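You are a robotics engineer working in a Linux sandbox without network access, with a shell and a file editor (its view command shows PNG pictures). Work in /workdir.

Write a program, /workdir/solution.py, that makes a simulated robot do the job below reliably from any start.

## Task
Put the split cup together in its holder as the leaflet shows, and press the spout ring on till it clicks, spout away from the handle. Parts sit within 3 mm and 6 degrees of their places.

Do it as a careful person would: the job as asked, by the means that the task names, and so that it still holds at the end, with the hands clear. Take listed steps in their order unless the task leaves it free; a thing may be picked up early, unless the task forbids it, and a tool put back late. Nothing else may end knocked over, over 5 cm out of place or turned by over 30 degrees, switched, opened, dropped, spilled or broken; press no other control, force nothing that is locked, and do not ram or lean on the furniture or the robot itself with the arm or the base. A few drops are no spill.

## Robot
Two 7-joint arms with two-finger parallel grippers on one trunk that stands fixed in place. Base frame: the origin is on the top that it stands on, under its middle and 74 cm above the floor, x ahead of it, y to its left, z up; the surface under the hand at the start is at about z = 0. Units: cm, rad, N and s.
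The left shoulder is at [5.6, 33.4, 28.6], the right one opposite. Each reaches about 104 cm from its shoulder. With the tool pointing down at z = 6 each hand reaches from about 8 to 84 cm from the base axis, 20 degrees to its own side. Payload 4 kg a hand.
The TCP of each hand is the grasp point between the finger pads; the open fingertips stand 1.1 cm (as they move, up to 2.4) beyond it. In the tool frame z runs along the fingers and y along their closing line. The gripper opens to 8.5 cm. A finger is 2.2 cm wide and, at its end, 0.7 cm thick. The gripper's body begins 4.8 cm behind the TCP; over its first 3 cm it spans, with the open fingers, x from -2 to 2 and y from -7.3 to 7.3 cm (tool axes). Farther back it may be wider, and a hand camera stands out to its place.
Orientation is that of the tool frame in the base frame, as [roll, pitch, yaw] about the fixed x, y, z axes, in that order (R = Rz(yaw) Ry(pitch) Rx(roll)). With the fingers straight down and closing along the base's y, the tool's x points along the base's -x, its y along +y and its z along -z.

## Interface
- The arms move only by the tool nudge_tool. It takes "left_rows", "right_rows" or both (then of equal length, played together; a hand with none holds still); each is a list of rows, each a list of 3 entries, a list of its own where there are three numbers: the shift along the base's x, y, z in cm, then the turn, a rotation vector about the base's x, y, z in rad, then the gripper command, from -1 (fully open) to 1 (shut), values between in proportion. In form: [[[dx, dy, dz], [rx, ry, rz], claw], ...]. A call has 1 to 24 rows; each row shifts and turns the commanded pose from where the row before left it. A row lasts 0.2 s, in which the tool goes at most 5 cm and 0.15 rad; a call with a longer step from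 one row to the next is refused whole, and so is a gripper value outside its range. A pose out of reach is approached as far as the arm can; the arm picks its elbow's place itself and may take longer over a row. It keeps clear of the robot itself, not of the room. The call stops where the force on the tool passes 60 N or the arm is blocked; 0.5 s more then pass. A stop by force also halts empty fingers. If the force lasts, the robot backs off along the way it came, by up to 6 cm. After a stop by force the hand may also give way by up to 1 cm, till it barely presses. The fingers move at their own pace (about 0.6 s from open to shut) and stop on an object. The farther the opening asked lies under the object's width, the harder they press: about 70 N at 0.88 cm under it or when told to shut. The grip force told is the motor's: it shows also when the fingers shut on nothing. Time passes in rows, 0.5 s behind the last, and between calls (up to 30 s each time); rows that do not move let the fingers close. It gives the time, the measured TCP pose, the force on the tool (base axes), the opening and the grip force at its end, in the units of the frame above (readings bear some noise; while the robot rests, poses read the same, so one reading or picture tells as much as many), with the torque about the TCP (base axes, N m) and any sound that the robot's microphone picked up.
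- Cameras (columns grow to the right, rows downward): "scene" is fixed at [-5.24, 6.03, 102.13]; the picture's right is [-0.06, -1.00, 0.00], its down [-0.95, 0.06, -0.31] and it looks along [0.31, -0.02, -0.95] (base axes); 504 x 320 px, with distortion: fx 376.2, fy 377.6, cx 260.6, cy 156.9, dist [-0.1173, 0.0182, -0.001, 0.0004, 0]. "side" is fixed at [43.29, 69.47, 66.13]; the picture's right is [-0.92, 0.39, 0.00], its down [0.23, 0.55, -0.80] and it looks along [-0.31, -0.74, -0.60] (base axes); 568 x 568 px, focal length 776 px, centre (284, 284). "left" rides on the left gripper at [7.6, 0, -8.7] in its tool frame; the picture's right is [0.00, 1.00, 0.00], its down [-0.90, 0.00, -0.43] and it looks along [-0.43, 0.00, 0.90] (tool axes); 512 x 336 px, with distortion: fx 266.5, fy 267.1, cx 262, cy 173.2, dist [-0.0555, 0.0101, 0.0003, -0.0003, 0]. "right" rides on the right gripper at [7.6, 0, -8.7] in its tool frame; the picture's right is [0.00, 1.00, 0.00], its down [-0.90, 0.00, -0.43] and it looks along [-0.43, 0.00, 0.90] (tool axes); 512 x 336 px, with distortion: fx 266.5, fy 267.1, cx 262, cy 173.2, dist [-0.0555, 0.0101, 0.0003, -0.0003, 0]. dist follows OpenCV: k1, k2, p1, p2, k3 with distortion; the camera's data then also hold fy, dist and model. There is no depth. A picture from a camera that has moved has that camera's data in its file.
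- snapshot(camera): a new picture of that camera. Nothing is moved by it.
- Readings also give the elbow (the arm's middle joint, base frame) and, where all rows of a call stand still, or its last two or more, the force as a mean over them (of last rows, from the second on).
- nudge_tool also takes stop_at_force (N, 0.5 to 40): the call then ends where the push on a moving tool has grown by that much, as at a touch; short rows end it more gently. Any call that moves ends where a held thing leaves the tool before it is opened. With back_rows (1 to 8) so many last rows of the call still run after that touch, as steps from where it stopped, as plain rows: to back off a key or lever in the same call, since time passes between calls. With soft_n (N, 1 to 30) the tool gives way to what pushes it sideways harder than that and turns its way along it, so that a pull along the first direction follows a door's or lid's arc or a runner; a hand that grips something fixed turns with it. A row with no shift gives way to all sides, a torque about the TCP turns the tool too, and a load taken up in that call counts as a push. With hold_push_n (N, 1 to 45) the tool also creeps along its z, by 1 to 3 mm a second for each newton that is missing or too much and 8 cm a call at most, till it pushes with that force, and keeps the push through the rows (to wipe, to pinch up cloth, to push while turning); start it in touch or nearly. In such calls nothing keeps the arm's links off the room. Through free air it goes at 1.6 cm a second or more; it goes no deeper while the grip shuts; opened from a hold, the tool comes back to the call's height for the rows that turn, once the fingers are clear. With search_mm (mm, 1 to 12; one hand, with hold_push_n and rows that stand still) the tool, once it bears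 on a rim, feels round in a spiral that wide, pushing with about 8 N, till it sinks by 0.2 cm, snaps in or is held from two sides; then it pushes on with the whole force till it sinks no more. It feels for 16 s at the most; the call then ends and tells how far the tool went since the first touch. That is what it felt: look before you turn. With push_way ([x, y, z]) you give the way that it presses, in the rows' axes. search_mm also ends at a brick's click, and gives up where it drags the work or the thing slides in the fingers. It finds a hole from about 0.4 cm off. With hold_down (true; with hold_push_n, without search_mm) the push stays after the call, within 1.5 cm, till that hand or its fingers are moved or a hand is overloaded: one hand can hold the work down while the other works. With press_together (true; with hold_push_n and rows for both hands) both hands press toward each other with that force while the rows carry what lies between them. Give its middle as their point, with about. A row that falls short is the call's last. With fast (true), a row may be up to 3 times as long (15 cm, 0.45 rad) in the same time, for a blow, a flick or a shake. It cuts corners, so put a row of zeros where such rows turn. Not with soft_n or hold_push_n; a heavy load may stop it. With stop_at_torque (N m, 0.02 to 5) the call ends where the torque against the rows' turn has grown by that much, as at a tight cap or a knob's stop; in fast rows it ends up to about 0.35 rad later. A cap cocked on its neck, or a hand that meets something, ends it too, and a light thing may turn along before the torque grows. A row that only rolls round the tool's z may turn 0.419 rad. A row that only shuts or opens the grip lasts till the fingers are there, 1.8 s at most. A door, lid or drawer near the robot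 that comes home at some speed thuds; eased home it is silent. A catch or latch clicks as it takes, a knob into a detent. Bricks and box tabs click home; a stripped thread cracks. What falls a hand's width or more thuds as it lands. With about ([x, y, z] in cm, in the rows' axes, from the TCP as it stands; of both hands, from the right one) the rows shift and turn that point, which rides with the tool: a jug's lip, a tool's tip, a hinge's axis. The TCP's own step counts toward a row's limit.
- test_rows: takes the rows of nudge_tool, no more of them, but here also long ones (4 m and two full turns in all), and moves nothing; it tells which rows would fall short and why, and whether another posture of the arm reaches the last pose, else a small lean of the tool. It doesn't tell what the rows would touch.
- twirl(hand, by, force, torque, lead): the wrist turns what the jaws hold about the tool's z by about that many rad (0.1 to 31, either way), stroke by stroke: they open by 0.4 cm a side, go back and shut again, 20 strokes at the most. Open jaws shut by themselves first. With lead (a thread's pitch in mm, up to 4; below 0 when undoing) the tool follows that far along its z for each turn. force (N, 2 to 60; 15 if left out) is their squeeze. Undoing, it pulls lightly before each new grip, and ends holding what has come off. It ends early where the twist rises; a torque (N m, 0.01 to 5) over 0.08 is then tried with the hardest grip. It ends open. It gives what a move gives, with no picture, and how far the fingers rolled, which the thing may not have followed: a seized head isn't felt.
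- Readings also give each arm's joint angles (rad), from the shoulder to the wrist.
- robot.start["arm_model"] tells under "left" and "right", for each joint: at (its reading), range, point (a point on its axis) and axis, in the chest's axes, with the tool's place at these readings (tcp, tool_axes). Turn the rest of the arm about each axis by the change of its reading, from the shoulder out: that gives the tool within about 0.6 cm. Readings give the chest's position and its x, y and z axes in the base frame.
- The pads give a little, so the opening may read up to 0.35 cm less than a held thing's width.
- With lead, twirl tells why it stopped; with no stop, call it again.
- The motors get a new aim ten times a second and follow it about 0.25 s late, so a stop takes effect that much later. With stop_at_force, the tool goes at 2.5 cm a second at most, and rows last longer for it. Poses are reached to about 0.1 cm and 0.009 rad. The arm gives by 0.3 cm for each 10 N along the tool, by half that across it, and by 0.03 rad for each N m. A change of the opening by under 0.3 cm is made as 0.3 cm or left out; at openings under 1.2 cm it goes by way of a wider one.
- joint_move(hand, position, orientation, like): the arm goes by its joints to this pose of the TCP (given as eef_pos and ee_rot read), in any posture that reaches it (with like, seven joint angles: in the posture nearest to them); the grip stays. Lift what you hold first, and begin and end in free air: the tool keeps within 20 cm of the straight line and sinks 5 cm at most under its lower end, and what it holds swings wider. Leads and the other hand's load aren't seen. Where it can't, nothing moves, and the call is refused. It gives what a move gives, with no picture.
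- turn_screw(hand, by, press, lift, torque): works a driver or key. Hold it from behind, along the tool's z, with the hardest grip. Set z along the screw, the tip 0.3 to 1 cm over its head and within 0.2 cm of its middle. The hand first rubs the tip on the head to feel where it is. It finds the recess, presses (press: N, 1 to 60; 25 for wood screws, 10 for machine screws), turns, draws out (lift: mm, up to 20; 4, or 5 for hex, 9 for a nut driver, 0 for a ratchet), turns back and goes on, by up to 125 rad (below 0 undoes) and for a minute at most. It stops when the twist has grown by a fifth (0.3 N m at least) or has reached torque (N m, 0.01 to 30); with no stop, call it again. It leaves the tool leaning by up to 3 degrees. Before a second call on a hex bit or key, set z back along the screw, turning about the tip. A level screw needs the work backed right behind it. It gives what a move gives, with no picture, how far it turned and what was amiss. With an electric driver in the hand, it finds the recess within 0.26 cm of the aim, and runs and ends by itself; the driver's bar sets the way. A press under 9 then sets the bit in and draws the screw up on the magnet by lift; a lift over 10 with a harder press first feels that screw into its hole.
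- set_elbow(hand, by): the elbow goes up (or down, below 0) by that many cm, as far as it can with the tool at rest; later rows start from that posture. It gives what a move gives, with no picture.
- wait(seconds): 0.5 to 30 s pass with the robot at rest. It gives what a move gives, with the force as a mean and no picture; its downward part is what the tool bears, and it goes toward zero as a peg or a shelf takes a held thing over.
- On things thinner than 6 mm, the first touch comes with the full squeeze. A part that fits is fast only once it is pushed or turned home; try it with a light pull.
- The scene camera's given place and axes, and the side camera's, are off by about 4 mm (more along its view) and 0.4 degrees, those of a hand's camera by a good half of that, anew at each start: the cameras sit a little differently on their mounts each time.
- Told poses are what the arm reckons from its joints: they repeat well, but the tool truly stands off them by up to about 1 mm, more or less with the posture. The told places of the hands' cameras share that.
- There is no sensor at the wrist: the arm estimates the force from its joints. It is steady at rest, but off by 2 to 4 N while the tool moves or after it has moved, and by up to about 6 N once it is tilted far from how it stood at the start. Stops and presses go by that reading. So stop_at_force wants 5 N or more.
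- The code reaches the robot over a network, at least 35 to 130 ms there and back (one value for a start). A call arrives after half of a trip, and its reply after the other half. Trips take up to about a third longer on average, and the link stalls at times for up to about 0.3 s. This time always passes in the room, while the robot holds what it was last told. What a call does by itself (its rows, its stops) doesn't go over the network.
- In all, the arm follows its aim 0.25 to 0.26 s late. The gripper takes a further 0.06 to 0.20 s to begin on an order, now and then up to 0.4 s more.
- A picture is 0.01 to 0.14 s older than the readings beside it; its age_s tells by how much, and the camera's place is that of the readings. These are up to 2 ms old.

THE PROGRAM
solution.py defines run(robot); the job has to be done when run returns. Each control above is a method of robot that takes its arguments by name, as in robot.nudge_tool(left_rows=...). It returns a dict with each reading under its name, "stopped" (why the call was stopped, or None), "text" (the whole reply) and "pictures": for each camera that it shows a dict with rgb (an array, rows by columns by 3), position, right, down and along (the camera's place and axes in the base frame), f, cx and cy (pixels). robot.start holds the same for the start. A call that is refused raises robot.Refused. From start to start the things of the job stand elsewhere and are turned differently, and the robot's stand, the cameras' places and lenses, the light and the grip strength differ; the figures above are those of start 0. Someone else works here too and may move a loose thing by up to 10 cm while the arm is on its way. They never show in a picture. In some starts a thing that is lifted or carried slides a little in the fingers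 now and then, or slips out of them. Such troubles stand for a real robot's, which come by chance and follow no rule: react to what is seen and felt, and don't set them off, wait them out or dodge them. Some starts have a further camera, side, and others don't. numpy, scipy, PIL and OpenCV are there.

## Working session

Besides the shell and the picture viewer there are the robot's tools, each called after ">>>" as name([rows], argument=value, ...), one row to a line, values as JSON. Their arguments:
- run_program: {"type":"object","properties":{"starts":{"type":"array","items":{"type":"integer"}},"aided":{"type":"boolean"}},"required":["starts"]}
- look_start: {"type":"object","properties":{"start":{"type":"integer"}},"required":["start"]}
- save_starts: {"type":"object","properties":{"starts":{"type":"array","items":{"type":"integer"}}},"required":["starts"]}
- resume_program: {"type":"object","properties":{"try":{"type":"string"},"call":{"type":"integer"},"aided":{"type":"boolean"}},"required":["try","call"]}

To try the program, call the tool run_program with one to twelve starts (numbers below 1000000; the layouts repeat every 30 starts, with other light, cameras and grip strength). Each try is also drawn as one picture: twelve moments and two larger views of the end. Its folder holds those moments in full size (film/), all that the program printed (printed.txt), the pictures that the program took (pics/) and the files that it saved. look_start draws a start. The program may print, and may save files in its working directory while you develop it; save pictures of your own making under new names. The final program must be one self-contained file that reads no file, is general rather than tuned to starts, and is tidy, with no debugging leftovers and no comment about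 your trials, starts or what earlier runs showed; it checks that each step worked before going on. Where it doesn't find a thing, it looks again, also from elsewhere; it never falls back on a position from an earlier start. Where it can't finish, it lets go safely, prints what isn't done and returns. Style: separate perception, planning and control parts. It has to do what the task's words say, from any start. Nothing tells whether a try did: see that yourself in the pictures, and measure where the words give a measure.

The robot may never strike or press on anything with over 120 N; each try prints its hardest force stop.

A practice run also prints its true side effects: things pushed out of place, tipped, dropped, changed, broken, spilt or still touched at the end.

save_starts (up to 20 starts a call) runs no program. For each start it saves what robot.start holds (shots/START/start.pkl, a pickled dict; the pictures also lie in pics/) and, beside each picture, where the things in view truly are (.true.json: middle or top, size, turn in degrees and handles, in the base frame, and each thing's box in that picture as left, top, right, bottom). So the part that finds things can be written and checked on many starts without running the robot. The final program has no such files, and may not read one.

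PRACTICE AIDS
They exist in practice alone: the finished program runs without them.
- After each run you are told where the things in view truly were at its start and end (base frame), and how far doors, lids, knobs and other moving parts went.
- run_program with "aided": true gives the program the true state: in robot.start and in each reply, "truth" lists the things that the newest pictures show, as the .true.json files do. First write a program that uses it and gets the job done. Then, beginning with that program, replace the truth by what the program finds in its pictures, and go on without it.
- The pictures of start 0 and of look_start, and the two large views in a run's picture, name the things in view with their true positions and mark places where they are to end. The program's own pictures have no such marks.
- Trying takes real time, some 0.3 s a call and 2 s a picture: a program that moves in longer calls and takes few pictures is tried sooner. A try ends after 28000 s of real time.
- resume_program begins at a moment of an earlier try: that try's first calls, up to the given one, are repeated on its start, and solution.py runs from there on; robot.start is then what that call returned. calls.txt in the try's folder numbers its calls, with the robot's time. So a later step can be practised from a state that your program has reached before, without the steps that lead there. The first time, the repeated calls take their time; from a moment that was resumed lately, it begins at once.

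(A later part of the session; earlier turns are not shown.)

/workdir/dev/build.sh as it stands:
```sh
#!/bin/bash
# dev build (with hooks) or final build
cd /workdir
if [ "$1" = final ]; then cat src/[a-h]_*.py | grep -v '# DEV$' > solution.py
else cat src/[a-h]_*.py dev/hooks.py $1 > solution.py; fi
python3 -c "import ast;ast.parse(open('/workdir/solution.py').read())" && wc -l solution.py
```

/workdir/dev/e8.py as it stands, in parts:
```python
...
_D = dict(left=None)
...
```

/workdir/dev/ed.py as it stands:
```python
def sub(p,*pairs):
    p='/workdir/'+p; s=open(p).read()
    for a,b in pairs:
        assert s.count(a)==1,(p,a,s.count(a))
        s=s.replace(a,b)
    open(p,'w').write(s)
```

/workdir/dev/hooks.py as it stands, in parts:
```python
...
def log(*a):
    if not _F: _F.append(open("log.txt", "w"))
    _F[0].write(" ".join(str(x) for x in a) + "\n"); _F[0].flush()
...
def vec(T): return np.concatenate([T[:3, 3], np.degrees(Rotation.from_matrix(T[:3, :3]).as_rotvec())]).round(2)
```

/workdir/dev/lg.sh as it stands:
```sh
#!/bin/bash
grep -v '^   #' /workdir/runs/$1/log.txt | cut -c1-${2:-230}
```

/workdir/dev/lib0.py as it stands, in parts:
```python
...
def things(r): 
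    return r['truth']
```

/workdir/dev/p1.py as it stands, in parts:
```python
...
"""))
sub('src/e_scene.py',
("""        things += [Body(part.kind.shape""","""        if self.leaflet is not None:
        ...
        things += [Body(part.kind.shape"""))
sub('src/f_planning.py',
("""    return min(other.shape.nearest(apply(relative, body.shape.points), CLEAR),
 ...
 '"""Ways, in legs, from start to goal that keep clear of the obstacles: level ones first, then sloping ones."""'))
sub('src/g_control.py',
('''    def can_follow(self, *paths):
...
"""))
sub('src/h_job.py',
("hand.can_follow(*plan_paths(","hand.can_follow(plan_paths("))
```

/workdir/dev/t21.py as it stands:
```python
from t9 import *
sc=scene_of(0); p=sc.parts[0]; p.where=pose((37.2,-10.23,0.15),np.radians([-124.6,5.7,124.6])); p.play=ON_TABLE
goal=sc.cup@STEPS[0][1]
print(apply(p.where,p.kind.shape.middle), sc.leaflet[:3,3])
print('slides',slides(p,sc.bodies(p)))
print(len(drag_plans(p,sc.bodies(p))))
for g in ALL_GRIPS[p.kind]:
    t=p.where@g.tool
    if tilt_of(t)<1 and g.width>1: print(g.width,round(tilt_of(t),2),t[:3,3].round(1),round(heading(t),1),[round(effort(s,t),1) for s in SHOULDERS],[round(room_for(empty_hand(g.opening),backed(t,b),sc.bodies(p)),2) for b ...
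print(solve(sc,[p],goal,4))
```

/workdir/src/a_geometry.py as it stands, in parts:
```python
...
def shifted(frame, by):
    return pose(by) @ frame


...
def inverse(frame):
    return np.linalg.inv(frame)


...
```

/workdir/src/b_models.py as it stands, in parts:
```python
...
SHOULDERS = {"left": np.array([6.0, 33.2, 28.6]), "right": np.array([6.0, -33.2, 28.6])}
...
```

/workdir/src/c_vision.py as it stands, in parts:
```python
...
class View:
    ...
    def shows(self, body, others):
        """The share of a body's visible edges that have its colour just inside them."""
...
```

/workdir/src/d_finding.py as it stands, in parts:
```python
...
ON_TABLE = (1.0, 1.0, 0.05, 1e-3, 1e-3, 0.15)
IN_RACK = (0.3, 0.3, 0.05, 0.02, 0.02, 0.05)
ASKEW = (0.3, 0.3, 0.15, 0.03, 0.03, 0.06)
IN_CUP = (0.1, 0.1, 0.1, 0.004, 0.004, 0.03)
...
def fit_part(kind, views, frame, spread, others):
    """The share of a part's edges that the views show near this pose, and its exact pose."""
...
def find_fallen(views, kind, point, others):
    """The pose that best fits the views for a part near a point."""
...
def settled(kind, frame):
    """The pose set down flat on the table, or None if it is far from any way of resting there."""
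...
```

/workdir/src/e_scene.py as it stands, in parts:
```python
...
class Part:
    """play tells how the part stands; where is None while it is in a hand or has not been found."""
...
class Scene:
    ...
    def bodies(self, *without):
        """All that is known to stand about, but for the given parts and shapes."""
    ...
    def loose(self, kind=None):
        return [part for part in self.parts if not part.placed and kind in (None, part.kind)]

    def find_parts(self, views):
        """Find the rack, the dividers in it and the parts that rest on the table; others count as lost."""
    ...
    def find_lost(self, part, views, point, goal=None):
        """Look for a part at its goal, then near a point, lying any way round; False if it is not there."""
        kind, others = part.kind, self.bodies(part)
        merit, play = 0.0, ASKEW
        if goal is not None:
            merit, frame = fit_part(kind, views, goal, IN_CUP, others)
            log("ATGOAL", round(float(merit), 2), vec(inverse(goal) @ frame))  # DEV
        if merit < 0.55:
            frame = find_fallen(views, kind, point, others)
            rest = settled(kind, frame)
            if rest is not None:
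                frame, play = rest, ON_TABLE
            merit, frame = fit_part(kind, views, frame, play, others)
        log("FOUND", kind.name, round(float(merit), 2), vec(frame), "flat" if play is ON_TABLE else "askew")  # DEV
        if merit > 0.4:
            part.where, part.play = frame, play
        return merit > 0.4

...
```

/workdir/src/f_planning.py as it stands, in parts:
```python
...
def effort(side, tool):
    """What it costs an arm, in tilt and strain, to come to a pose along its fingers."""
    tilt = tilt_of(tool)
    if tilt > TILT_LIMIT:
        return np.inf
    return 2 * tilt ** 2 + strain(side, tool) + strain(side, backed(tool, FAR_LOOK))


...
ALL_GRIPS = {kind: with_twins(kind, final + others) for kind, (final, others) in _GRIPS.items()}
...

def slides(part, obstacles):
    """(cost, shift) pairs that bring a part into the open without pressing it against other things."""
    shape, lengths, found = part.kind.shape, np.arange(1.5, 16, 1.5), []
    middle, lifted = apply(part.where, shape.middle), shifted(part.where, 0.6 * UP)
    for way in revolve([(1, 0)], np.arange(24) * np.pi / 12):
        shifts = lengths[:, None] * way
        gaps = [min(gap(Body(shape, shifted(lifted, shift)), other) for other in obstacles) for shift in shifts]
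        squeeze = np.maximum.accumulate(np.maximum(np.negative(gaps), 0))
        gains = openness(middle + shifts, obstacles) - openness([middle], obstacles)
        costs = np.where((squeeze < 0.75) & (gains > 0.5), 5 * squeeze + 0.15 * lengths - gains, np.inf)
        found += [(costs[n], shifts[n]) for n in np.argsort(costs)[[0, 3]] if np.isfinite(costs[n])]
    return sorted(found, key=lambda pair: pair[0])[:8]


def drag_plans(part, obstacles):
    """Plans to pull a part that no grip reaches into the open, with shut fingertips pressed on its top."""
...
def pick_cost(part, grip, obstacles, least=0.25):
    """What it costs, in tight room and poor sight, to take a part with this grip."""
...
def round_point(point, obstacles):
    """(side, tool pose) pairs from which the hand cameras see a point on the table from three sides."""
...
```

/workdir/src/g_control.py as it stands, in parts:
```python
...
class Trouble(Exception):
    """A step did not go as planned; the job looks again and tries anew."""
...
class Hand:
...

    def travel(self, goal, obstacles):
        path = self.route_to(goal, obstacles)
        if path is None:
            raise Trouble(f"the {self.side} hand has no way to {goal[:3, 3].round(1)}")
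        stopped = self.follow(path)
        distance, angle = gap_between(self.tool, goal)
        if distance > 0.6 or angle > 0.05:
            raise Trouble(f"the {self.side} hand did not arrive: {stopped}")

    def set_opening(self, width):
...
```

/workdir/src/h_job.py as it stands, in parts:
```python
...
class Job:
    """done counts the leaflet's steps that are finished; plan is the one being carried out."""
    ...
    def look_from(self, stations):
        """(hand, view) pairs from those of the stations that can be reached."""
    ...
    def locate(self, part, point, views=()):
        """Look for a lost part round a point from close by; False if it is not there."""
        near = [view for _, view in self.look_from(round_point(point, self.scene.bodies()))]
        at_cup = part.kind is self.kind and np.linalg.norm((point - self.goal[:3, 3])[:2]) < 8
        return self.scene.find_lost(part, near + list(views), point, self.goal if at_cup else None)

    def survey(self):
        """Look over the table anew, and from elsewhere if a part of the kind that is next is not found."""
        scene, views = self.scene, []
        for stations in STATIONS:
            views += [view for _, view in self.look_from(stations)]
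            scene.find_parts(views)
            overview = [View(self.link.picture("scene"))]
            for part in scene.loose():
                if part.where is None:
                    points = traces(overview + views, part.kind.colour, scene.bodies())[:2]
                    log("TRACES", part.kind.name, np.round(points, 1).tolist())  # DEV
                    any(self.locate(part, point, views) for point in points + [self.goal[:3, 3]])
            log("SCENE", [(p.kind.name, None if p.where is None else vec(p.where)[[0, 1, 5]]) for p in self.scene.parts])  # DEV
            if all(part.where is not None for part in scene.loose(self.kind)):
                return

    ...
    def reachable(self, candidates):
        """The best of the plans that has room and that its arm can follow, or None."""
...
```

```bash
cd /workdir; dev/lg.sh 016_start57 170 | grep -v "^SCENE\|^SPOUT\|^LOOKS\|^OFF" | head -150; grep -h hold_push runs/01[56]*/log.txt | cut -c1-400
```

```text
CAL left [25.05  0.11  0.01  0.   -0.    0.07] [-0.02  0.04 -0.25  0.15  0.12  0.07]
CAL right [25.01  0.01  0.01  0.   -0.   -0.02] [ 0.16 -0.23 -0.11  0.24 -0.1  -0.07]
PLAN right 0.0 yellow divider [ 26.86  24.08   0.59   0.23  -0.54 154.73] grip 2.4 4.2 0.0 tilt 0.01 0.0 to [25.   0.   5.8]
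FOLLOW yellow divider [0.72] [ 26.89  23.99   0.58   0.33  -0.24 154.97] was [ 26.86  24.08   0.59   0.23  -0.54 154.73]
FOLLOW yellow divider [0.76] [ 26.74  23.87   0.58   0.43   0.87 153.57] was [ 26.89  23.99   0.58   0.33  -0.24 154.97]
WILLDROP 17
GRIP [-0.03 -0.   -0.03  0.19 -0.13 -0.24] 2.4 [-0.6 -0.2  0.6]
TROUBLE DROPPED
TRACES yellow divider [[29.3, 12.3, 2.0]]
FALLEN yellow divider [336, -182, -227, -214, -261, 337, -297, 337]
FOUND yellow divider 0.69 [ 25.1   13.17   1.18  -3.73  90.62 -21.86] askew
PLAN right 5.94 yellow divider [ 25.1   13.17   1.18  -3.73  90.62 -21.86] grip 2.4 4.2 0.8 tilt 0.28 0.0 to [ 42.  -32.    0.2]
FOLLOW yellow divider [0.74] [ 25.14  13.11   1.2   -2.9   91.23 -21.63] was [ 25.1   13.17   1.18  -3.73  90.62 -21.86]
FOLLOW yellow divider [0.77] [ 25.13  13.14   1.25  -1.7   91.15 -20.37] was [ 25.14  13.11   1.2   -2.9   91.23 -21.63]
GRIP [-0.08  0.02  0.78  0.08 -0.23  0.28] 2.4 [-0.6 -1.   0.2]
FALLEN yellow divider [207, -134, -154, -143, 27, -7, 27, -25]
FOUND yellow divider 0.78 [  45.26  -35.36    0.14 -100.88   41.73  100.86] flat
PLAN left 4.44 yellow divider [  45.26  -35.36    0.14 -100.88   41.73  100.86] grip 2.4 4.2 1.2 tilt 0.8 0.77 to [25.   0.   5.8]
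FOLLOW yellow divider [0.78] [  45.34  -35.27    0.09 -100.94   41.66  100.92] was [  45.26  -35.36    0.14 -100.88   41.73  100.86]
FOLLOW yellow divider [0.78] [  45.32  -35.3     0.1  -100.97   41.62  100.96] was [  45.34  -35.27    0.09 -100.94   41.66  100.92]
GRIP [ 0.04 -0.    0.67 -0.01 -0.12 -0.08] 2.4 [0.9 0.8 1.1]
AIM [ -0.17   0.07  12.5    0.65   0.99 179.15] x [ 0.006  0.025 -0.021  0.    -0.    -0.001  0.069 -0.085  0.021 -0.004 -0.005  0.013] [0.92 0.87 0.85] [ 11 104 123] 0 0
AIM [  -0.07    0.12    9.54    0.83    0.03 -179.81] x [-0.055  0.019 -0.033  0.    -0.    -0.    -0.043 -0.007  0.006 -0.005  0.006 -0.003] [1.   0.63 0.83] [ 27  62 12
AIM [ -0.09   0.21   8.81  -0.21  -0.41 179.85] x [-0.05   0.003  0.014  0.    -0.    -0.    -0.031 -0.001 -0.034 -0.002  0.002 -0.   ] [0.97 0.54 0.84] [ 28  50 122] 0 0
ENTRY yellow divider (0, 0) 7.15 in
DOWN [ -0.07   0.12   1.05  -0.21  -0.22 179.91]
PLACED yellow divider 0.92
PLAN right 0.0 pink divider [ 29.78  22.78   0.6    0.09  -0.17 155.28] grip 2.4 4.2 0.0 tilt 0.0 0.0 to [26.5  0.   5.8]
FOLLOW pink divider [0.85] [ 29.65  22.74   0.59   1.16  -0.58 155.23] was [ 29.78  22.78   0.6    0.09  -0.17 155.28]
FOLLOW pink divider [0.81] [ 29.62  22.61   0.58   0.76   0.45 153.81] was [ 29.65  22.74   0.59   1.16  -0.58 155.23]
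GRIP [ 0.02  0.   -0.04  0.24 -0.05 -0.07] 2.4 [-0.8 -1.5  0. ]
AIM [   1.61    0.01   12.42    1.78    0.68 -178.81] x [ 0.004  0.031 -0.006 -0.002 -0.    -0.001 -0.029  0.026  0.088  0.002  0.017 -0.012] [0.97 0.94 0.88] [109  81 12
AIM [   1.46    0.16    9.67   -0.32    0.23 -179.33] x [-0.003  0.    -0.014 -0.     0.    -0.001  0.016 -0.015 -0.047  0.001 -0.005 -0.01 ] [0.94 0.3  0.88] [113  22 12
AIM [   1.53    0.16    8.89    0.42    0.15 -179.71] x [-0.036 -0.057 -0.021 -0.    -0.    -0.    -0.014  0.036 -0.005 -0.002  0.     0.001] [0.99 0.18 0.88] [118  13 12
ENTRY pink divider (0, 0) 7.2 in
DOWN [   1.46   -0.      0.96    0.42    0.06 -179.71]
PLACED pink divider 1.0
PLAN right 0.0 pink divider [ 24.01  25.45   0.6    0.13  -0.16 155.27] grip 2.4 4.2 0.0 tilt 0.0 0.0 to [23.5  0.   5.8]
FOLLOW pink divider [0.82] [ 23.87  25.4    0.58   1.45  -0.5  155.27] was [ 24.01  25.45   0.6    0.13  -0.16 155.27]
FOLLOW pink divider [0.85] [ 23.81  25.43   0.55   2.12  -0.56 155.17] was [ 23.87  25.4    0.58   1.45  -0.5  155.27]
GRIP [-0.03  0.02  0.01  0.02  0.09 -0.12] 2.4 [3.  0.7 0.4]
AIM [ -1.51  -0.1   12.44  -1.97   0.32 179.72] x [ 0.019 -0.037  0.012 -0.001  0.    -0.001 -0.127  0.016  0.111 -0.005  0.025 -0.001] [0.99 0.82 0.93] [133  98 129] 0 0
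AIM [  -1.57   -0.03    9.62   -0.49    0.27 -179.85] x [ 0.007  0.018  0.018 -0.001  0.    -0.    -0.017 -0.018  0.     0.003 -0.001  0.001] [1.   0.67 0.92] [128  70 12
AIM [  -1.53    0.02    8.99   -0.39    0.25 -179.81] x [ 0.005  0.004  0.025 -0.001  0.    -0.    -0.012  0.008 -0.001 -0.002  0.001 -0.001] [1.   0.57 0.92] [128  59 12
ENTRY pink divider (0, 0) 7.21 in
DOWN [  -1.53    0.06    0.78   -0.39    0.25 -179.81]
PLACED pink divider 1.0
PLAN right 0.01 blue divider [ 18.16  28.14   0.61  -0.11   0.12 154.8 ] grip 2.4 4.2 0.0 tilt 0.0 0.0 to [28.   0.   5.8]
FOLLOW blue divider [0.94] [ 18.18  28.06   0.61  -1.33  -0.37 155.55] was [ 18.16  28.14   0.61  -0.11   0.12 154.8 ]
FOLLOW blue divider [0.82] [ 18.2   28.01   0.61  -1.12  -0.26 155.41] was [ 18.18  28.06   0.61  -1.33  -0.37 155.55]
GRIP [-0.01 -0.04 -0.06 -0.03 -0.46 -0.18] 2.4 [ 2.6 -0.1  0.9]
AIM [  2.9   -0.04  12.7    1.3    0.8  179.43] x [ 0.002 -0.009 -0.024 -0.001  0.     0.    -0.036 -0.039 -0.042 -0.013 -0.007  0.   ] [0.96 0.69 0.88] [126  55 106] 0 0
AIM [   3.12    0.05    9.62   -0.28    0.12 -179.97] x [-0.037 -0.03  -0.    -0.    -0.    -0.001 -0.034  0.055  0.045 -0.001  0.001  0.003] [0.98 0.27 0.85] [124  18 10
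AIM [  3.01   0.01   8.98   0.23  -0.36 179.84] x [-0.018  0.02   0.03  -0.    -0.    -0.001 -0.024 -0.016 -0.009  0.005  0.001  0.003] [0.98 0.25 0.83] [126  18 100] 0 0
ENTRY blue divider (0, 0) 7.13 in
DOWN [   3.07    0.12    0.98   -0.59    0.36 -179.76]
PLACED blue divider 1.0
PLAN right 0.0 blue divider [ 20.98  26.69   0.61   0.14   0.06 155.09] grip 2.4 4.2 0.0 tilt 0.0 0.0 to [22.   0.   5.8]
FOLLOW blue divider [0.9] [ 21.02  26.71   0.61  -0.98  -0.14 155.76] was [ 20.98  26.69   0.61   0.14   0.06 155.09]
FOLLOW blue divider [0.75] [ 21.07  26.69   0.59  -0.52  -0.33 155.51] was [ 21.02  26.71   0.61  -0.98  -0.14 155.76]
WILLDROP 15
GRIP [ 0.03  0.02 -0.02 -0.16 -0.03 -0.08] 2.4 [ 0.2 -0.4  0.8]
TROUBLE DROPPED
TRACES blue divider [[25.7, 21.7, 2.0], [4.1, 26.5, 2.0]]
FALLEN blue divider [393, 392, 392, -178, -147, -176, -60, 212]
FOUND blue divider 0.86 [21.92 22.23  2.69  7.66 89.36 -9.24] askew
PLAN right 5.12 blue divider [21.92 22.23  2.69  7.66 89.36 -9.24] grip 2.4 4.2 1.1 tilt 0.69 0.87 to [22.   0.   5.8]
FOLLOW blue divider [0.96] [21.89 22.07  2.66  8.57 89.25 -8.52] was [21.92 22.23  2.69  7.66 89.36 -9.24]
FOLLOW blue divider [0.92] [21.92 22.08  2.69  8.76 89.69 -8.25] was [21.89 22.07  2.66  8.57 89.25 -8.52]
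GRIP [ 0.1   0.12  0.69 -0.37 -0.24  0.01] 2.4 [ 3.6 -1.6  6.9]
AIM [ -3.26   0.15  12.51   0.07  -0.63 179.61] x [ 0.024  0.065 -0.009 -0.     0.    -0.    -0.026 -0.045  0.045  0.012  0.004 -0.007] [0.   1.   0.92] [  0  79 110] 0 0
AIM [  -3.07    0.16    9.64    0.86   -0.2  -179.74] x [ 0.014  0.014 -0.003  0.     0.     0.    -0.007  0.051  0.011 -0.003  0.006 -0.   ] [0.   0.69 0.88] [ 0 53 94] 
AIM [  -3.14    0.17    8.97   -1.07   -0.01 -179.98] x [ 0.014  0.031  0.005  0.     0.     0.     0.038 -0.018 -0.076  0.007 -0.011  0.   ] [0.   0.61 0.88] [ 0 41 92] 
ENTRY blue divider (0, 0) 7.19 in
DOWN [ -3.17   0.09   3.14   0.26  -0.1  179.98]
ATGOAL 0.47 [ 0.06  0.04 -0.   -0.04  0.06  1.42]
FALLEN blue divider [-14, -73, -80, -96, -75, -92, -73, -61]
FOUND blue divider 0.33 [ 21.16  -0.18   1.43   6.13   2.47 178.6 ] askew
TROUBLE the blue divider is not seen where it was left
TRACES blue divider [[21.0, -1.3, 2.0], [20.8, 7.0, 2.0]]
ATGOAL 0.57 [ 0.02  0.03 -0.08 -0.03  0.04 -0.21]
FOUND blue divider 0.57 [22.03  0.03  0.93 -0.03  0.04 -0.23] askew
PLAN right 0.0 handle [ 37.27 -11.76  -0.06  -0.01   0.05   9.09] grip 1.45 4.0 0.0 tilt 0.0 0.0 to [25.  -7.3  5.2]
FOLLOW handle [0.93] [ 37.18 -11.73  -0.04  -0.01   0.05   9.83] was [ 37.27 -11.76  -0.06  -0.01   0.05   9.09]
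FOLLOW handle [0.91] [ 37.17 -11.75   0.01  -0.01   0.04   9.89] was [ 37.18 -11.73  -0.04  -0.01   0.05   9.83]
WILLDROP 10
GRIP [-0.04  0.04 -0.01 -0.28  0.16  0.28] 1.54 [-0.4  0.3 -1.4]
TROUBLE DROPPED
TRACES handle [[35.9, -4.6, 2.0]]
FALLEN handle [696, 699, 174, 709, 68, -78, 33, 36]
FOUND handle 0.81 [ 36.02  -6.93   2.27 -89.17  -1.56   0.94] askew
PLAN right 3.71 handle [ 36.02  -6.93   2.27 -89.17  -1.56   0.94] grip 2.2 3.8 0.0 tilt 0.79 0.8 to [ 42.  -32.    2.4]
FOLLOW handle [0.99] [ 35.98  -7.11   2.28 -88.68  -1.55   1.16] was [ 36.02  -6.93   2.27 -89.17  -1.56   0.94]
FOLLOW handle [0.91] [ 35.96  -7.11   2.27 -89.32  -1.55   1.2 ] was [ 35.98  -7.11   2.28 -88.68  -1.55   1.16]
GRIP [ 0.02 -0.01 -0.03 -0.03 -0.26  0.26] 2.21 [ 2.5  1.6 -0.5]
FALLEN handle [297, 298, 76, -19, 51, 70, -39, 293]
FOUND handle 0.77 [ 41.99 -31.85   0.03  -0.     0.    -0.29] flat
PLAN right 0.0 handle [ 41.99 -31.85   0.03  -0.     0.    -0.29] grip 1.45 4.0 0.0 tilt 0.0 0.0 to [25.  -7.3  5.2]
FOLLOW handle [0.86] [ 42.   -31.75   0.03  -0.     0.     0.24] was [ 41.99 -31.85   0.03  -0.     0.    -0.29]
FOLLOW handle [0.91] [ 41.96 -31.79   0.06  -0.     0.     0.54] was [ 42.   -31.75   0.03  -0.     0.     0.24]
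GRIP [-0.02 -0.01 -0.03  0.03  0.11 -0.25] 1.47 [ 0.9 -0.3 -1. ]
AIM [  -0.18   -7.07   12.47   -0.4     1.14 -179.79] x [ 0.082  0.043  0.1   -0.     0.001 -0.002  0.077  0.032 -0.041  0.002  0.01   0.001] [0.99 0.98 0.98] [106 117 23
AIM [  -0.08   -7.15    9.61   -0.41    0.09 -179.67] x [ 0.071 -0.018  0.055 -0.001  0.001 -0.002  0.006 -0.033 -0.014  0.001 -0.003 -0.004] [0.97 0.45 0.97] [ 65  51 23
AIM [ -0.    -7.2    7.93   0.45   0.25 179.61] x [ 0.045 -0.052  0.001 -0.     0.001 -0.    -0.005 -0.007 -0.021 -0.001 -0.002  0.005] [0.98 0.1  0.83] [ 52  11 198] 0 0
ENTRY handle (0, 0) 6.62 in
DOWN [  -0.01   -7.18    2.91   -0.17    0.2  -179.93]
PLACED handle 0.98
PLAN left 0.26 spout ring [ 22.98 -24.37  -0.05  -0.11  -0.01 176.11] grip 0.4 2.2 0.0 tilt 0.0 0.0 to [25.   0.8  9.2]
FOLLOW spout ring [0.82] [ 22.93 -24.2   -0.03  -0.13  -0.01 176.46] was [ 22.98 -24.37  -0.05  -0.11  -0.01 176.11]
FOLLOW spout ring [0.74] [ 22.91 -24.24  -0.02  -0.15   0.   176.31] was [ 22.93 -24.2   -0.03  -0.13  -0.01 176.46]
GRIP [ 0.08 -0.01 -0.01 -0.21 -0.38 -0.37] 0.45 [0.4 1.3 0. ]
AIM [   0.21   -0.11   12.66    0.1    -0.52 -179.87] x [-0.034  0.035  0.004 -0.     0.    -0.002  0.015 -0.026 -0.062  0.001  0.006  0.004] [0.99 0.57 0.74] [92 38 97] 
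AIM [   0.2    -0.07    9.61    0.2    -0.8  -179.88] x [-0.077 -0.004  0.017  0.    -0.    -0.002 -0.013  0.002 -0.082 -0.006  0.001 -0.   ] [1.   0.   0.68] [90  0 90] 
AIM [   0.1    -0.14    8.96   -0.65   -0.43 -179.82] x [-0.049 -0.008 -0.001 -0.     0.    -0.002  0.049  0.011 -0.001 -0.001 -0.001 -0.   ] [0.99 0.   0.66] [90  0 89] 
ENTRY spout ring (0, 0) 7.96 in
DOWN [   0.04   -0.01    8.     -0.47   -0.25 -179.83]
ATGOAL 0.78 [-0.1  -0.14 -0.01 -0.12  0.03 -0.13]
FOUND spout ring 0.78 [ 25.11   0.15   8.    -0.05  -0.2  179.85] askew
PLACED spout ring 0.76
```

```bash
cd /workdir; grep -h "out of reach" -B1 -A2 runs/013_start32/log.txt runs/015_start54/log.txt | cut -c1-420; grep -h "test" runs/01[3-6]*/log.txt | sed 's/[0-9.]\+/N/g' | cut -c1-150 | sort | uniq -c | sort -rn | head -20; grep -n "did not arrive: None" -B4 runs/016_start58/log.txt | cut -c1-330
```

```text
AIM [ -0.1   -7.23  12.59   0.39  -2.43 179.91] x [-0.029  0.036  0.044  0.    -0.     0.    -0.059 -0.003  0.038  0.003 -0.027  0.002] [0.99 0.16 0.69] [147   6  52] 3
   #216 t324.4 right n2 d[-0.02  0.02 -2.82] g1.00  -> [19.88, -3.17, 17.08] [3.135, 0.203, -1.573] F[0.1, 0.4, -0.9] T[-0.2, -0.13, -0.14] w1.47 j7 -3.051 ['right hand out of reach, approached as far as the arm can: row 1 (row 1: joint 1, 7 at its end (1 is at the shoulder); short by 1.4 cm and 0.017 rad)']
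TROUBLE the right hand was stopped: out of reach
   #217 t327.0 right n10 d[ 0.  0. 10.] g1.00  -> [19.93, -3.17, 27.12] [3.138, 0.204, -1.572] F[0.7, -0.8, 0.3] T[0.04, 0.01, -0.04] w1.47 j7 -2.791 
   #219 t332.5 right n24 d[ 17.39 -22.99   0.  ] g1.00  -> [37.16, -26.22, 27.09] [3.14, 0.182, 1.443] F[2.1, 0.2, 0.5] T[0.14, 0.27, 0.0] w1.47 j7 0.112 
--
   #291 snapshot {'camera': 'left'} pic 68
   #293 t468.2 left n24 d[ 2.2  53.09 16.  ] g-1.00  -> [29.22, -24.38, 37.11] [-3.14, 0.004, 3.135] F[-0.3, 0.2, -0.4] T[0.04, -0.05, -0.12] w8.52 j7 1.953 ['left hand out of reach, approached as far as the arm can: row 4 (row 4: joint 6 at its end (1 is at the shoulder); short by 0.9 cm and 0.0 rad)']
   #295 t469.1 left n24 d[ 2.56 61.07  0.89] g-1.00  -> [29.18, -24.28, 37.36] [-3.138, 0.003, 3.135] F[-1.7, 0.9, -0.1] T[-0.08, -0.11, -0.1] w8.52 j7 1.953 ['left hand out of reach, approached as far as the arm can: row 1 (row 1: joint 6 at its end (1 is at the shoulder); short by 0.5 cm and 0.0 rad)']
LOOKS 1 of 3
FALLEN spout ring [(339, 0.67), (334, 0.67), (374, 0.7), (357, 0.69), (351, 0.68), (370, 0.7), (340, 0.68), (365, 0.69)]
     27    #N test right hand would fall short: row N (row N: joint N at its end (N is at the shoulder); short by N cm and N rad; another posture of the arm r
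     20    #N test right hand would fall short: row N, N (row N: joint N at its end (N is at the shoulder); short by N cm and N rad; another posture of the ar
     10    #N test left hand would fall short: row N, N (row N: joint N at its end (N is at the shoulder); short by N cm and N rad; another posture of the arm
      8    #N test right hand would fall short: row N, N (row N: joint N, N at its end (N is at the shoulder); short by N cm and N rad; another posture of the
      7    #N test left hand would fall short: row N (row N: joint N at its end (N is at the shoulder); short by N cm and N rad; another posture of the arm re
      5    #N test right hand would fall short: row N, N, N (row N: the arm would meet the robot's body; short by N cm and N rad; no clear posture reaches the
      4    #N test right hand would fall short: row N (row N: joint N, N at its end (N is at the shoulder); short by N cm and N rad; another posture of the ar
      4    #N test left hand would fall short: row N, N, N, N, N, N, N, N, N, N, N (row N: joint N at its end (N is at the shoulder); short by N cm and N rad;
      3    #N test right hand would fall short: row N, N, N (row N: joint N at its end (N is at the shoulder); short by N cm and N rad; another posture of the
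      3    #N test right hand would fall short: row N (row N: the arm would meet the robot's body; short by N cm and N rad; another posture of the arm reaches
      3    #N test left hand would fall short: row N, N, N, N, N, N, N, N, N, N, N, N, N (row N: joint N at its end (N is at the shoulder); short by N cm and 
      3    #N test left hand would fall short: row N, N, N, N, N, N, N, N, N, N (row N: joint N at its end (N is at the shoulder); short by N cm and N rad; no
      2    #N test right hand would fall short: row N, N (row N: the arm would meet the other arm; short by N cm and N rad; another posture of the arm reaches
      2    #N test left hand would fall short: row N, N, N, N, N, N, N, N, N, N, N, N, N, N (row N: joint N at its end (N is at the shoulder); short by N cm a
      2    #N test left hand would fall short: row N (row N: the arm would meet the other arm; short by N cm and N rad; another posture of the arm reaches the
      1    #N test right hand would fall short: row N, N, N, N (row N: joint N, N at its end (N is at the shoulder); short by N cm and N rad; another posture 
      1    #N test right hand would fall short: row N, N, N (row N: joint N, N at its end (N is at the shoulder); short by N cm and N rad; another posture of 
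      1    #N test right hand would fall short: row N, N (row N: the arm would meet the robot's body; short by N cm and N rad; no clear posture reaches the la
      1    #N test left hand would fall short: row N, N, N, N, N, N, N, N, N, N, N, N, N, N, N (row N: joint N at its end (N is at the shoulder); short by N c
      1    #N test left hand would fall short: row N, N, N, N, N, N, N, N, N, N (row N: joint N at its end (N is at the shoulder); short by N cm and N rad; an
480-PLAN right 0.01 handle [  47.8   -26.09    4.81   -0.1  -180.     -0.  ] grip 1.45 4.0 0.0 tilt 0.0 0.0 to [20.  -7.3  5.2]
481-   #457 t803.3 right n1 d[0. 0. 0.] g0.06  -> [41.1, -20.97, 22.06] [3.14, 0.003, 2.55] F[-0.3, 0.8, 1.4] T[-0.09, 0.03, 0.02] w3.97 j7 1.4 ['hardest press of base, trunk or arm so far: 31 N']
482-   #459 t808.8 right n24 d[ 4.8  -2.93  0.  ] g0.06  -> [45.96, -23.86, 22.04] [-3.138, 0.007, -0.527] F[-1.3, 0.4, -0.1] T[-0.23, -0.01, -0.06] w3.97 j7 -1.016 ['hardest press of base, trunk or arm so far: 31 N']
483-   #460 t812.2 right n10 d[ 1.6  -0.98 -7.69] g0.06  -> [47.47, -24.83, 14.38] [-3.14, 0.007, -1.571] F[0.2, 1.6, 0.9] T[-0.3, 0.16, 0.05] w3.97 j7 -1.963 ['hardest press of base, trunk or arm so far: 31 N']
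484:TROUBLE the right hand did not arrive: None
--
506-PLAN right 0.64 handle [  47.82  -26.1     4.8     1.64 -179.99    0.  ] grip 1.45 4.0 0.0 tilt 0.4 0.4 to [20.  -7.3  5.2]
507-   #484 t853.0 right n1 d[0. 0. 0.] g0.06  -> [40.9, -20.8, 22.08] [-3.138, 0.002, 2.559] F[-1.1, -0.1, 0.8] T[0.08, 0.03, 0.0] w3.97 j7 1.649 ['hardest press of base, trunk or arm so far: 31 N']
508-   #486 t858.5 right n24 d[ 4.98 -5.81  0.  ] g0.06  -> [45.87, -26.58, 22.06] [-3.14, 0.302, -0.515] F[-1.0, -1.1, 0.6] T[0.12, -0.02, -0.03] w3.97 j7 -0.66 ['hardest press of base, trunk or arm so far: 31 N']
509-   #487 t861.3 right n11 d[ 1.66 -1.94 -8.13] g0.06  -> [47.52, -28.52, 13.91] [-3.14, 0.405, -1.548] F[-0.6, -0.3, 0.8] T[-0.1, 0.0, -0.08] w3.97 j7 -1.136 ['hardest press of base, trunk or arm so far: 31 N']
510:TROUBLE the right hand did not arrive: None
```

```bash
cd /workdir; sed -n 452,480p runs/016_start58/log.txt | sed "s/'hardest press of base, trunk or arm so far: 31 N',\?//" | cut -c1-300; sed -n 484,490p runs/016_start58/log.txt | cut -c1-200
```

```text
   #428 t742.5 left n1 d[0. 0. 0.] g-0.45  -> [32.07, 41.95, 38.02] [-3.138, 0.005, -0.003] F[-0.2, 1.0, 0.6] T[-0.14, -0.05, -0.01] w6.21 j7 0.353 []
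   #430 t750.0 left n23 d[-13.41 -61.4  -27.92] g-0.45  -> [18.62, -19.53, 10.14] [-2.96, -0.789, -1.571] F[0.9, 1.7, 1.7] T[-0.16, 0.32, 0.0] w6.21 j7 -0.079 []
   #431 snapshot {'camera': 'left'} pic 91
FOLLOW handle [0.9] [ 20.6  -25.3    0.99  70.7  -71.87  79.36] was [ 20.5  -25.3    0.99  71.1  -71.63  79.73]
   #432 t753.4 left n7 d[ 1.25 -4.56 -4.49] g-0.45 {'stop_at_force': 12} -> [19.87, -24.07, 5.52] [-2.964, -0.787, -1.576] F[1.4, 2.2, 2.1] T[-0.11, 0.32, -0.21] w6.21 j7 -0.112 []
   #433 snapshot {'camera': 'left'} pic 92
FOLLOW handle [0.69] [ 20.57 -25.31   1.01  70.87 -71.76  79.52] was [ 20.6  -25.3    0.99  70.7  -71.87  79.36]
   #434 t755.6 left n4 d[ 0.57 -2.47 -2.4 ] g-0.45 {'stop_at_force': 12} -> [20.38, -26.58, 3.23] [-2.964, -0.789, -1.578] F[2.0, 1.0, 1.6] T[-0.18, 0.56, -0.24] w6.21 j7 -0.117 []
   #435 t756.4 left n1 d[ 0.03  0.12 -0.03] g-0.45  -> [20.41, -26.42, 3.16] [-2.963, -0.787, -1.578] F[1.8, 2.4, 2.7] T[-0.21, 0.43, -0.27] w6.21 j7 -0.115 []
   #436 t760.2 left n16 d[ 0.21 -0.86 -0.84] g-0.45 {'stop_at_force': 6} -> [20.59, -27.18, 2.53] [-2.965, -0.789, -1.576] F[1.3, 2.6, 4.4] T[-0.25, 0.48, -0.05] w6.21 j7 -0.119 []
   #437 t761.8 left n1 d[0. 0. 0.] g1.00  -> [20.53, -27.34, 2.66] [-2.962, -0.79, -1.578] F[0.0, 2.1, 7.4] T[0.03, 0.6, -0.07] w4.4 j7 -0.117 []
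GRIP [ 0.25  0.06  1.03  0.06 -0.14 -0.3 ] 4.4 [0.  2.1 7.4]
   #438 t765.1 left n13 d[ 0.  0. 10.] g1.00  -> [20.67, -27.25, 12.45] [-2.96, -0.789, -1.576] F[1.2, 2.1, 1.6] T[-0.2, 0.34, -0.4] w4.4 j7 -0.14 []
   #440 t770.5 left n22 d[25.67  1.17 -5.54] g1.00  -> [46.19, -26.04, 6.85] [-3.131, 0.776, -3.135] F[0.9, 2.5, 2.5] T[-0.63, 0.44, -0.25] w4.4 j7 1.126 []
   #441 t773.1 left n10 d[ 0.  0. -3.] g1.00 {'stop_at_force': 8} -> [46.21, -26.06, 3.82] [-3.133, 0.776, -3.135] F[0.7, 0.9, 0.4] T[-0.35, 0.34, -0.13] w4.4 j7 1.084 []
   #442 t777.1 left n24 d[ 0.   0.  -2.4] g1.00 {'stop_at_force': 6} -> [46.26, -26.11, 2.79] [-3.133, 0.78, -3.135] F[1.1, 1.6, 2.2] T[-0.39, 0.54, -0.26] w4.4 j7 1.07 [ "stopped in row 17 (left hand): the force on the tool changed by as much as was asked; the commanded pose now lies on the row's l
   #443 t778.0 left n1 d[0. 0. 0.] g-0.27  -> [46.23, -26.06, 2.79] [-3.133, 0.78, -3.135] F[0.0, 2.4, 1.4] T[-0.5, 0.32, -0.42] w5.41 j7 1.066 []
   #444 t779.4 left n4 d[-4.22  0.02  4.27] g-0.27  -> [41.99, -26.07, 7.08] [-3.131, 0.78, -3.135] F[0.9, 2.4, 0.6] T[-0.33, 0.36, -0.46] w5.41 j7 1.056 []
   #446 t784.9 left n24 d[-6.18 41.9  30.94] g-0.27  -> [35.71, 16.0, 37.95] [-3.14, 0.298, -1.204] F[1.9, 1.7, 0.1] T[-0.17, 0.1, 0.08] w5.41 j7 0.492 []
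   #447 t787.6 left n10 d[-3.86 26.19  0.  ] g-0.27  -> [31.76, 42.21, 38.06] [3.138, -0.003, 0.004] F[1.0, 1.7, 0.0] T[-0.3, 0.07, -0.08] w5.41 j7 0.316 []
   #449 t790.9 right n13 d[ 20.04   9.09 -16.  ] g-1.00  -> [51.84, -32.55, 22.11] [3.14, 0.009, -1.047] F[-0.4, -0.1, 2.2] T[-0.1, 0.08, -0.05] w8.51 j7 -1.26 []
   #450 snapshot {'camera': 'right'} pic 93
   #452 t795.1 right n17 d[-0.12 13.88  0.  ] g-1.00  -> [51.68, -18.67, 22.08] [3.14, 0.005, 1.066] F[0.7, -0.3, 0.6] T[0.0, 0.28, -0.04] w8.51 j7 0.264 []
   #453 snapshot {'camera': 'right'} pic 94
   #455 t799.0 right n12 d[-10.52  -2.46   0.  ] g-1.00  -> [41.1, -20.96, 22.06] [3.14, 0.003, 2.55] F[-0.2, 0.9, 1.4] T[-0.1, 0.06, 0.02] w8.51 j7 1.4 []
LOOKS 2 of 3
FALLEN handle [16, 163, 15, 126, 2, 5, 51, 125]
FOUND handle 0.69 [  47.8   -26.09    4.81   -0.1  -180.     -0.  ] flat
PLAN right 0.01 handle [  47.8   -26.09    4.81   -0.1  -180.     -0.  ] grip 1.45 4.0 0.0 tilt 0.0 0.0 to [20.  -7.3  5.2]
TROUBLE the right hand did not arrive: None
   #461 t815.5 right n13 d[ 0.  0. 10.] g0.06  -> [47.51, -24.9, 24.43] [-3.138, 0.007, -1.571] F[-0.8, -0.1, 0.5] T[-0.01, -0.1, 0.08] w3.97 j7 -1.902 ['hardest press of base, trunk or arm so far: 31
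   #462 t816.7 right n1 d[0. 0. 0.] g-1.00  -> [47.51, -24.9, 24.41] [-3.14, 0.007, -1.571] F[-0.8, -0.1, 0.5] T[-0.01, -0.11, 0.07] w8.51 j7 -1.902 ['hardest press of base, trunk or arm so far: 31 N'
   #464 t819.5 right n10 d[-21.8   -6.61  13.69] g-1.00  -> [25.72, -31.48, 38.02] [-3.14, 0.011, -1.564] F[0.4, 0.8, 0.4] T[-0.14, 0.27, -0.01] w8.51 j7 -1.477 ['hardest press of base, trunk or arm s
   #465 snapshot {'camera': 'right'} pic 95
   #467 t822.9 right n13 d[12. 24.  0.] g-1.00  -> [37.64, -7.4, 38.05] [3.136, -0.195, 0.012] F[-0.4, 0.1, 0.1] T[-0.09, 0.14, 0.01] w8.51 j7 -0.92 ['hardest press of base, trunk or arm so far: 31 N'
   #469 t825.5 right n9 d[ -6. -34.   0.] g-1.00  -> [31.67, -41.5, 38.07] [-3.14, 0.007, 0.018] F[-0.4, 0.7, 1.3] T[-0.17, 0.07, 0.05] w8.51 j7 0.351 ['hardest press of base, trunk or arm so far: 31 
```

```bash
cd /workdir; grep -h "^TROUBLE" runs/01[3-6]*/log.txt | sed 's/[-0-9.]\+/N/g' | cut -c1-110 | sort | uniq -c | sort -rn; cat > dev/p2.py <<'E'
from ed import sub
sub('src/g_control.py',
("""        if distance > 0.6 or angle > 0.05:
            raise Trouble(f"the {self.side} hand did not arrive: {stopped}")
""","""        if stopped and (distance > 0.6 or angle > 0.05):
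            raise Trouble(f"the {self.side} hand did not arrive: {stopped}")
        if distance > 0.3 or angle > 0.02:
            self.aim = self.tool
"""),
("""    def travel(self, goal, obstacles):
""","""    def travel(self, goal, obstacles):
        \"\"\"Go round the obstacles to a pose in free air, where any offset left by a contact shows.\"\"\"
"""))
sub('src/h_job.py',
("""        near = [view for _, view in self.look_from(round_point(point, self.scene.bodies()))]
        at_cup = part.kind is self.kind and np.linalg.norm((point - self.goal[:3, 3])[:2]) < 8
        return self.scene.find_lost(part, near + list(views), point, self.goal if at_cup else None)
""","""        views = [view for _, view in self.look_from(round_point(point, self.scene.bodies()))] + list(views)
        at_cup = part.kind is self.kind and np.linalg.norm((point - self.goal[:3, 3])[:2]) < 8
        return bool(views) and self.scene.find_lost(part, views, point, self.goal if at_cup else None)
"""),
("""            views += [view for _, view in self.look_from(stations)]
            scene.find_parts(views)
""","""            views += [view for _, view in self.look_from(stations)]
            if not views:
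                continue
            scene.find_parts(views)
"""))
sub('src/e_scene.py',
("""        merit, play = 0.0, ASKEW
        if goal is not None:
            merit, frame = fit_part(kind, views, goal, IN_CUP, others)
            log("ATGOAL", round(float(merit), 2), vec(inverse(goal) @ frame))  # DEV
        if merit < 0.55:
            frame = find_fallen(views, kind, point, others)
            rest = settled(kind, frame)
            if rest is not None:
                frame, play = rest, ON_TABLE
            merit, frame = fit_part(kind, views, frame, play, others)
""","""        fits = [] if goal is None else [(*fit_part(kind, views, goal, IN_CUP, others), ASKEW)]
        if fits: log("ATGOAL", round(float(fits[0][0]), 2), vec(inverse(goal) @ fits[0][1]))  # DEV
        if not fits or fits[0][0] < 0.55:
            frame = find_fallen(views, kind, point, others)
            rest = settled(kind, frame)
            frame, play = (frame, ASKEW) if rest is None else (rest, ON_TABLE)
            fits.append((*fit_part(kind, views, frame, play, others), play))
        merit, frame, play = max(fits, key=lambda fit: fit[0])
"""))
sub('src/f_planning.py',
("""def slides(part, obstacles):
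    \"\"\"(cost, shift) pairs that bring a part into the open without pressing it against other things.\"\"\"
""","""def can_be_taken(part, obstacles):
    return any(min(effort(side, part.where @ grip.tool) for side in SHOULDERS) < 2
               and pick_cost(part, grip, obstacles, 0.6) < np.inf for grip in ALL_GRIPS[part.kind])


def slides(part, obstacles):
    \"\"\"(cost, shift) pairs that bring a part to where a grip has room, or at least toward the open.\"\"\"
"""),
("""        costs = np.where((squeeze < 0.75) & (gains > 0.5), 5 * squeeze + 0.15 * lengths - gains, np.inf)
        found += [(costs[n], shifts[n]) for n in np.argsort(costs)[[0, 3]] if np.isfinite(costs[n])]
    return sorted(found, key=lambda pair: pair[0])[:8]
""","""        costs = np.where(squeeze < 0.75, 5 * squeeze + 0.15 * lengths - gains, np.inf)
        found += [(costs[n], gains[n], shifts[n]) for n in np.argsort(costs)[::2] if np.isfinite(costs[n])]
    rated = []
    for cost, gain, shift in sorted(found, key=lambda row: row[0])[:30]:
        freed = can_be_taken(Part(part.kind, ON_TABLE, shifted(part.where, shift)), obstacles)
        if freed or gain > 0.5:
            rated.append((cost + 4 * (not freed), shift))
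    return sorted(rated, key=lambda pair: pair[0])[:8]
"""))
E
PYTHONPATH=dev python3 dev/p2.py; dev/build.sh; cd dev; time python3 t21.py | grep -v "^[27]\.[45] "
```

```text
     46 TROUBLE DROPPED
     13 TROUBLE no hand can take the yellow divider
      7 TROUBLE no hand can take the blue divider
      5 TROUBLE no handle is in sight
      4 TROUBLE no pink divider is in sight
      4 TROUBLE no hand can take the handle
      3 TROUBLE the left hand has no way to [ N  N   N]
      2 TROUBLE the spout ring slipped out of the fingers
      2 TROUBLE the right hand did not arrive: None
      2 TROUBLE the pink divider slipped out of the fingers
      2 TROUBLE the holder is not where it was
      2 TROUBLE the blue divider is not where it was
      1 TROUBLE the yellow divider is not where it was
      1 TROUBLE the spout ring is not where it was
      1 TROUBLE the right hand was stopped: stopped in row N (right hand): the force on the tool changed by as much as
      1 TROUBLE the right hand was stopped: out of reach
      1 TROUBLE the right hand did not arrive: stopped in row N (right hand): the arm was blocked (forearm on somethin
      1 TROUBLE the right hand did not arrive: out of reach
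      1 TROUBLE the blue divider slipped out of the fingers
      1 TROUBLE the blue divider is not seen where it was left
2000 solution.py
[32.47  -9.797  0.15 ] [39.287  5.541  0.   ]
slides [(np.float64(0.22531778829334637), array([-0.776, -2.898,  0.   ])), (np.float64(0.297370142695628), array([-0. , -1.5,  0. ])), (np.float64(0.5250190558072354), array([-1.5  , -2.598,  0.   ])), (np.float64(0.6380212633471952), array([ 0.388, -1.449,  0.   ])), (np.float64(0.7457485069254218), array([0.75 , 1.299, 0.   ])), (np.float64(0.8525232197665008), array([-1.165, -4.347,  0.   ])), (np.float64(0.9475188257141761), array([ 0.75 , -1.299,  0.   ])), (np.float64(0.9803544384299575), array([-0. , -4.5,  0. ]))]
4170
['DRAG', 'Sl0.8/t0.0,0.0/w0.0[ 32 -13   0]', 'Sr6.3/t0.0,0.0/w2.4f[ 44 -28   0]', 'r4.5/t0.7,0.9/w2.4f']
real	0m18.423s
user	0m18.319s
sys	0m0.284s
```

```bash
cd /workdir; cp dev/e8.py dev/e9.py; cat >> dev/e9.py <<'E'
_choose0 = Job.choose
def _choose(self):
    for part in self.scene.loose(self.kind):
        if part.where is not None and part.play is not IN_RACK and part.kind in DIVIDERS and self.done not in _D.setdefault('dragged', set()):
            _D['dragged'].add(self.done)
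            plan = self.reachable(drag_plans(part, self.scene.bodies(part)))
            if plan:
                log("FORCED DRAG", (plan.goal - part.where)[:3, 3])
                return plan, self.drag
    return _choose0(self)
Job.choose = _choose
E
sed -i "s/_D\['steps'\] = .*/_D['steps'] = set(rnd.sample(range(5), 2)) | ({5} if rnd.random() < 0.5 else set()) | {6}/" dev/e9.py; dev/build.sh dev/e9.py
```

```text
2039 solution.py
```

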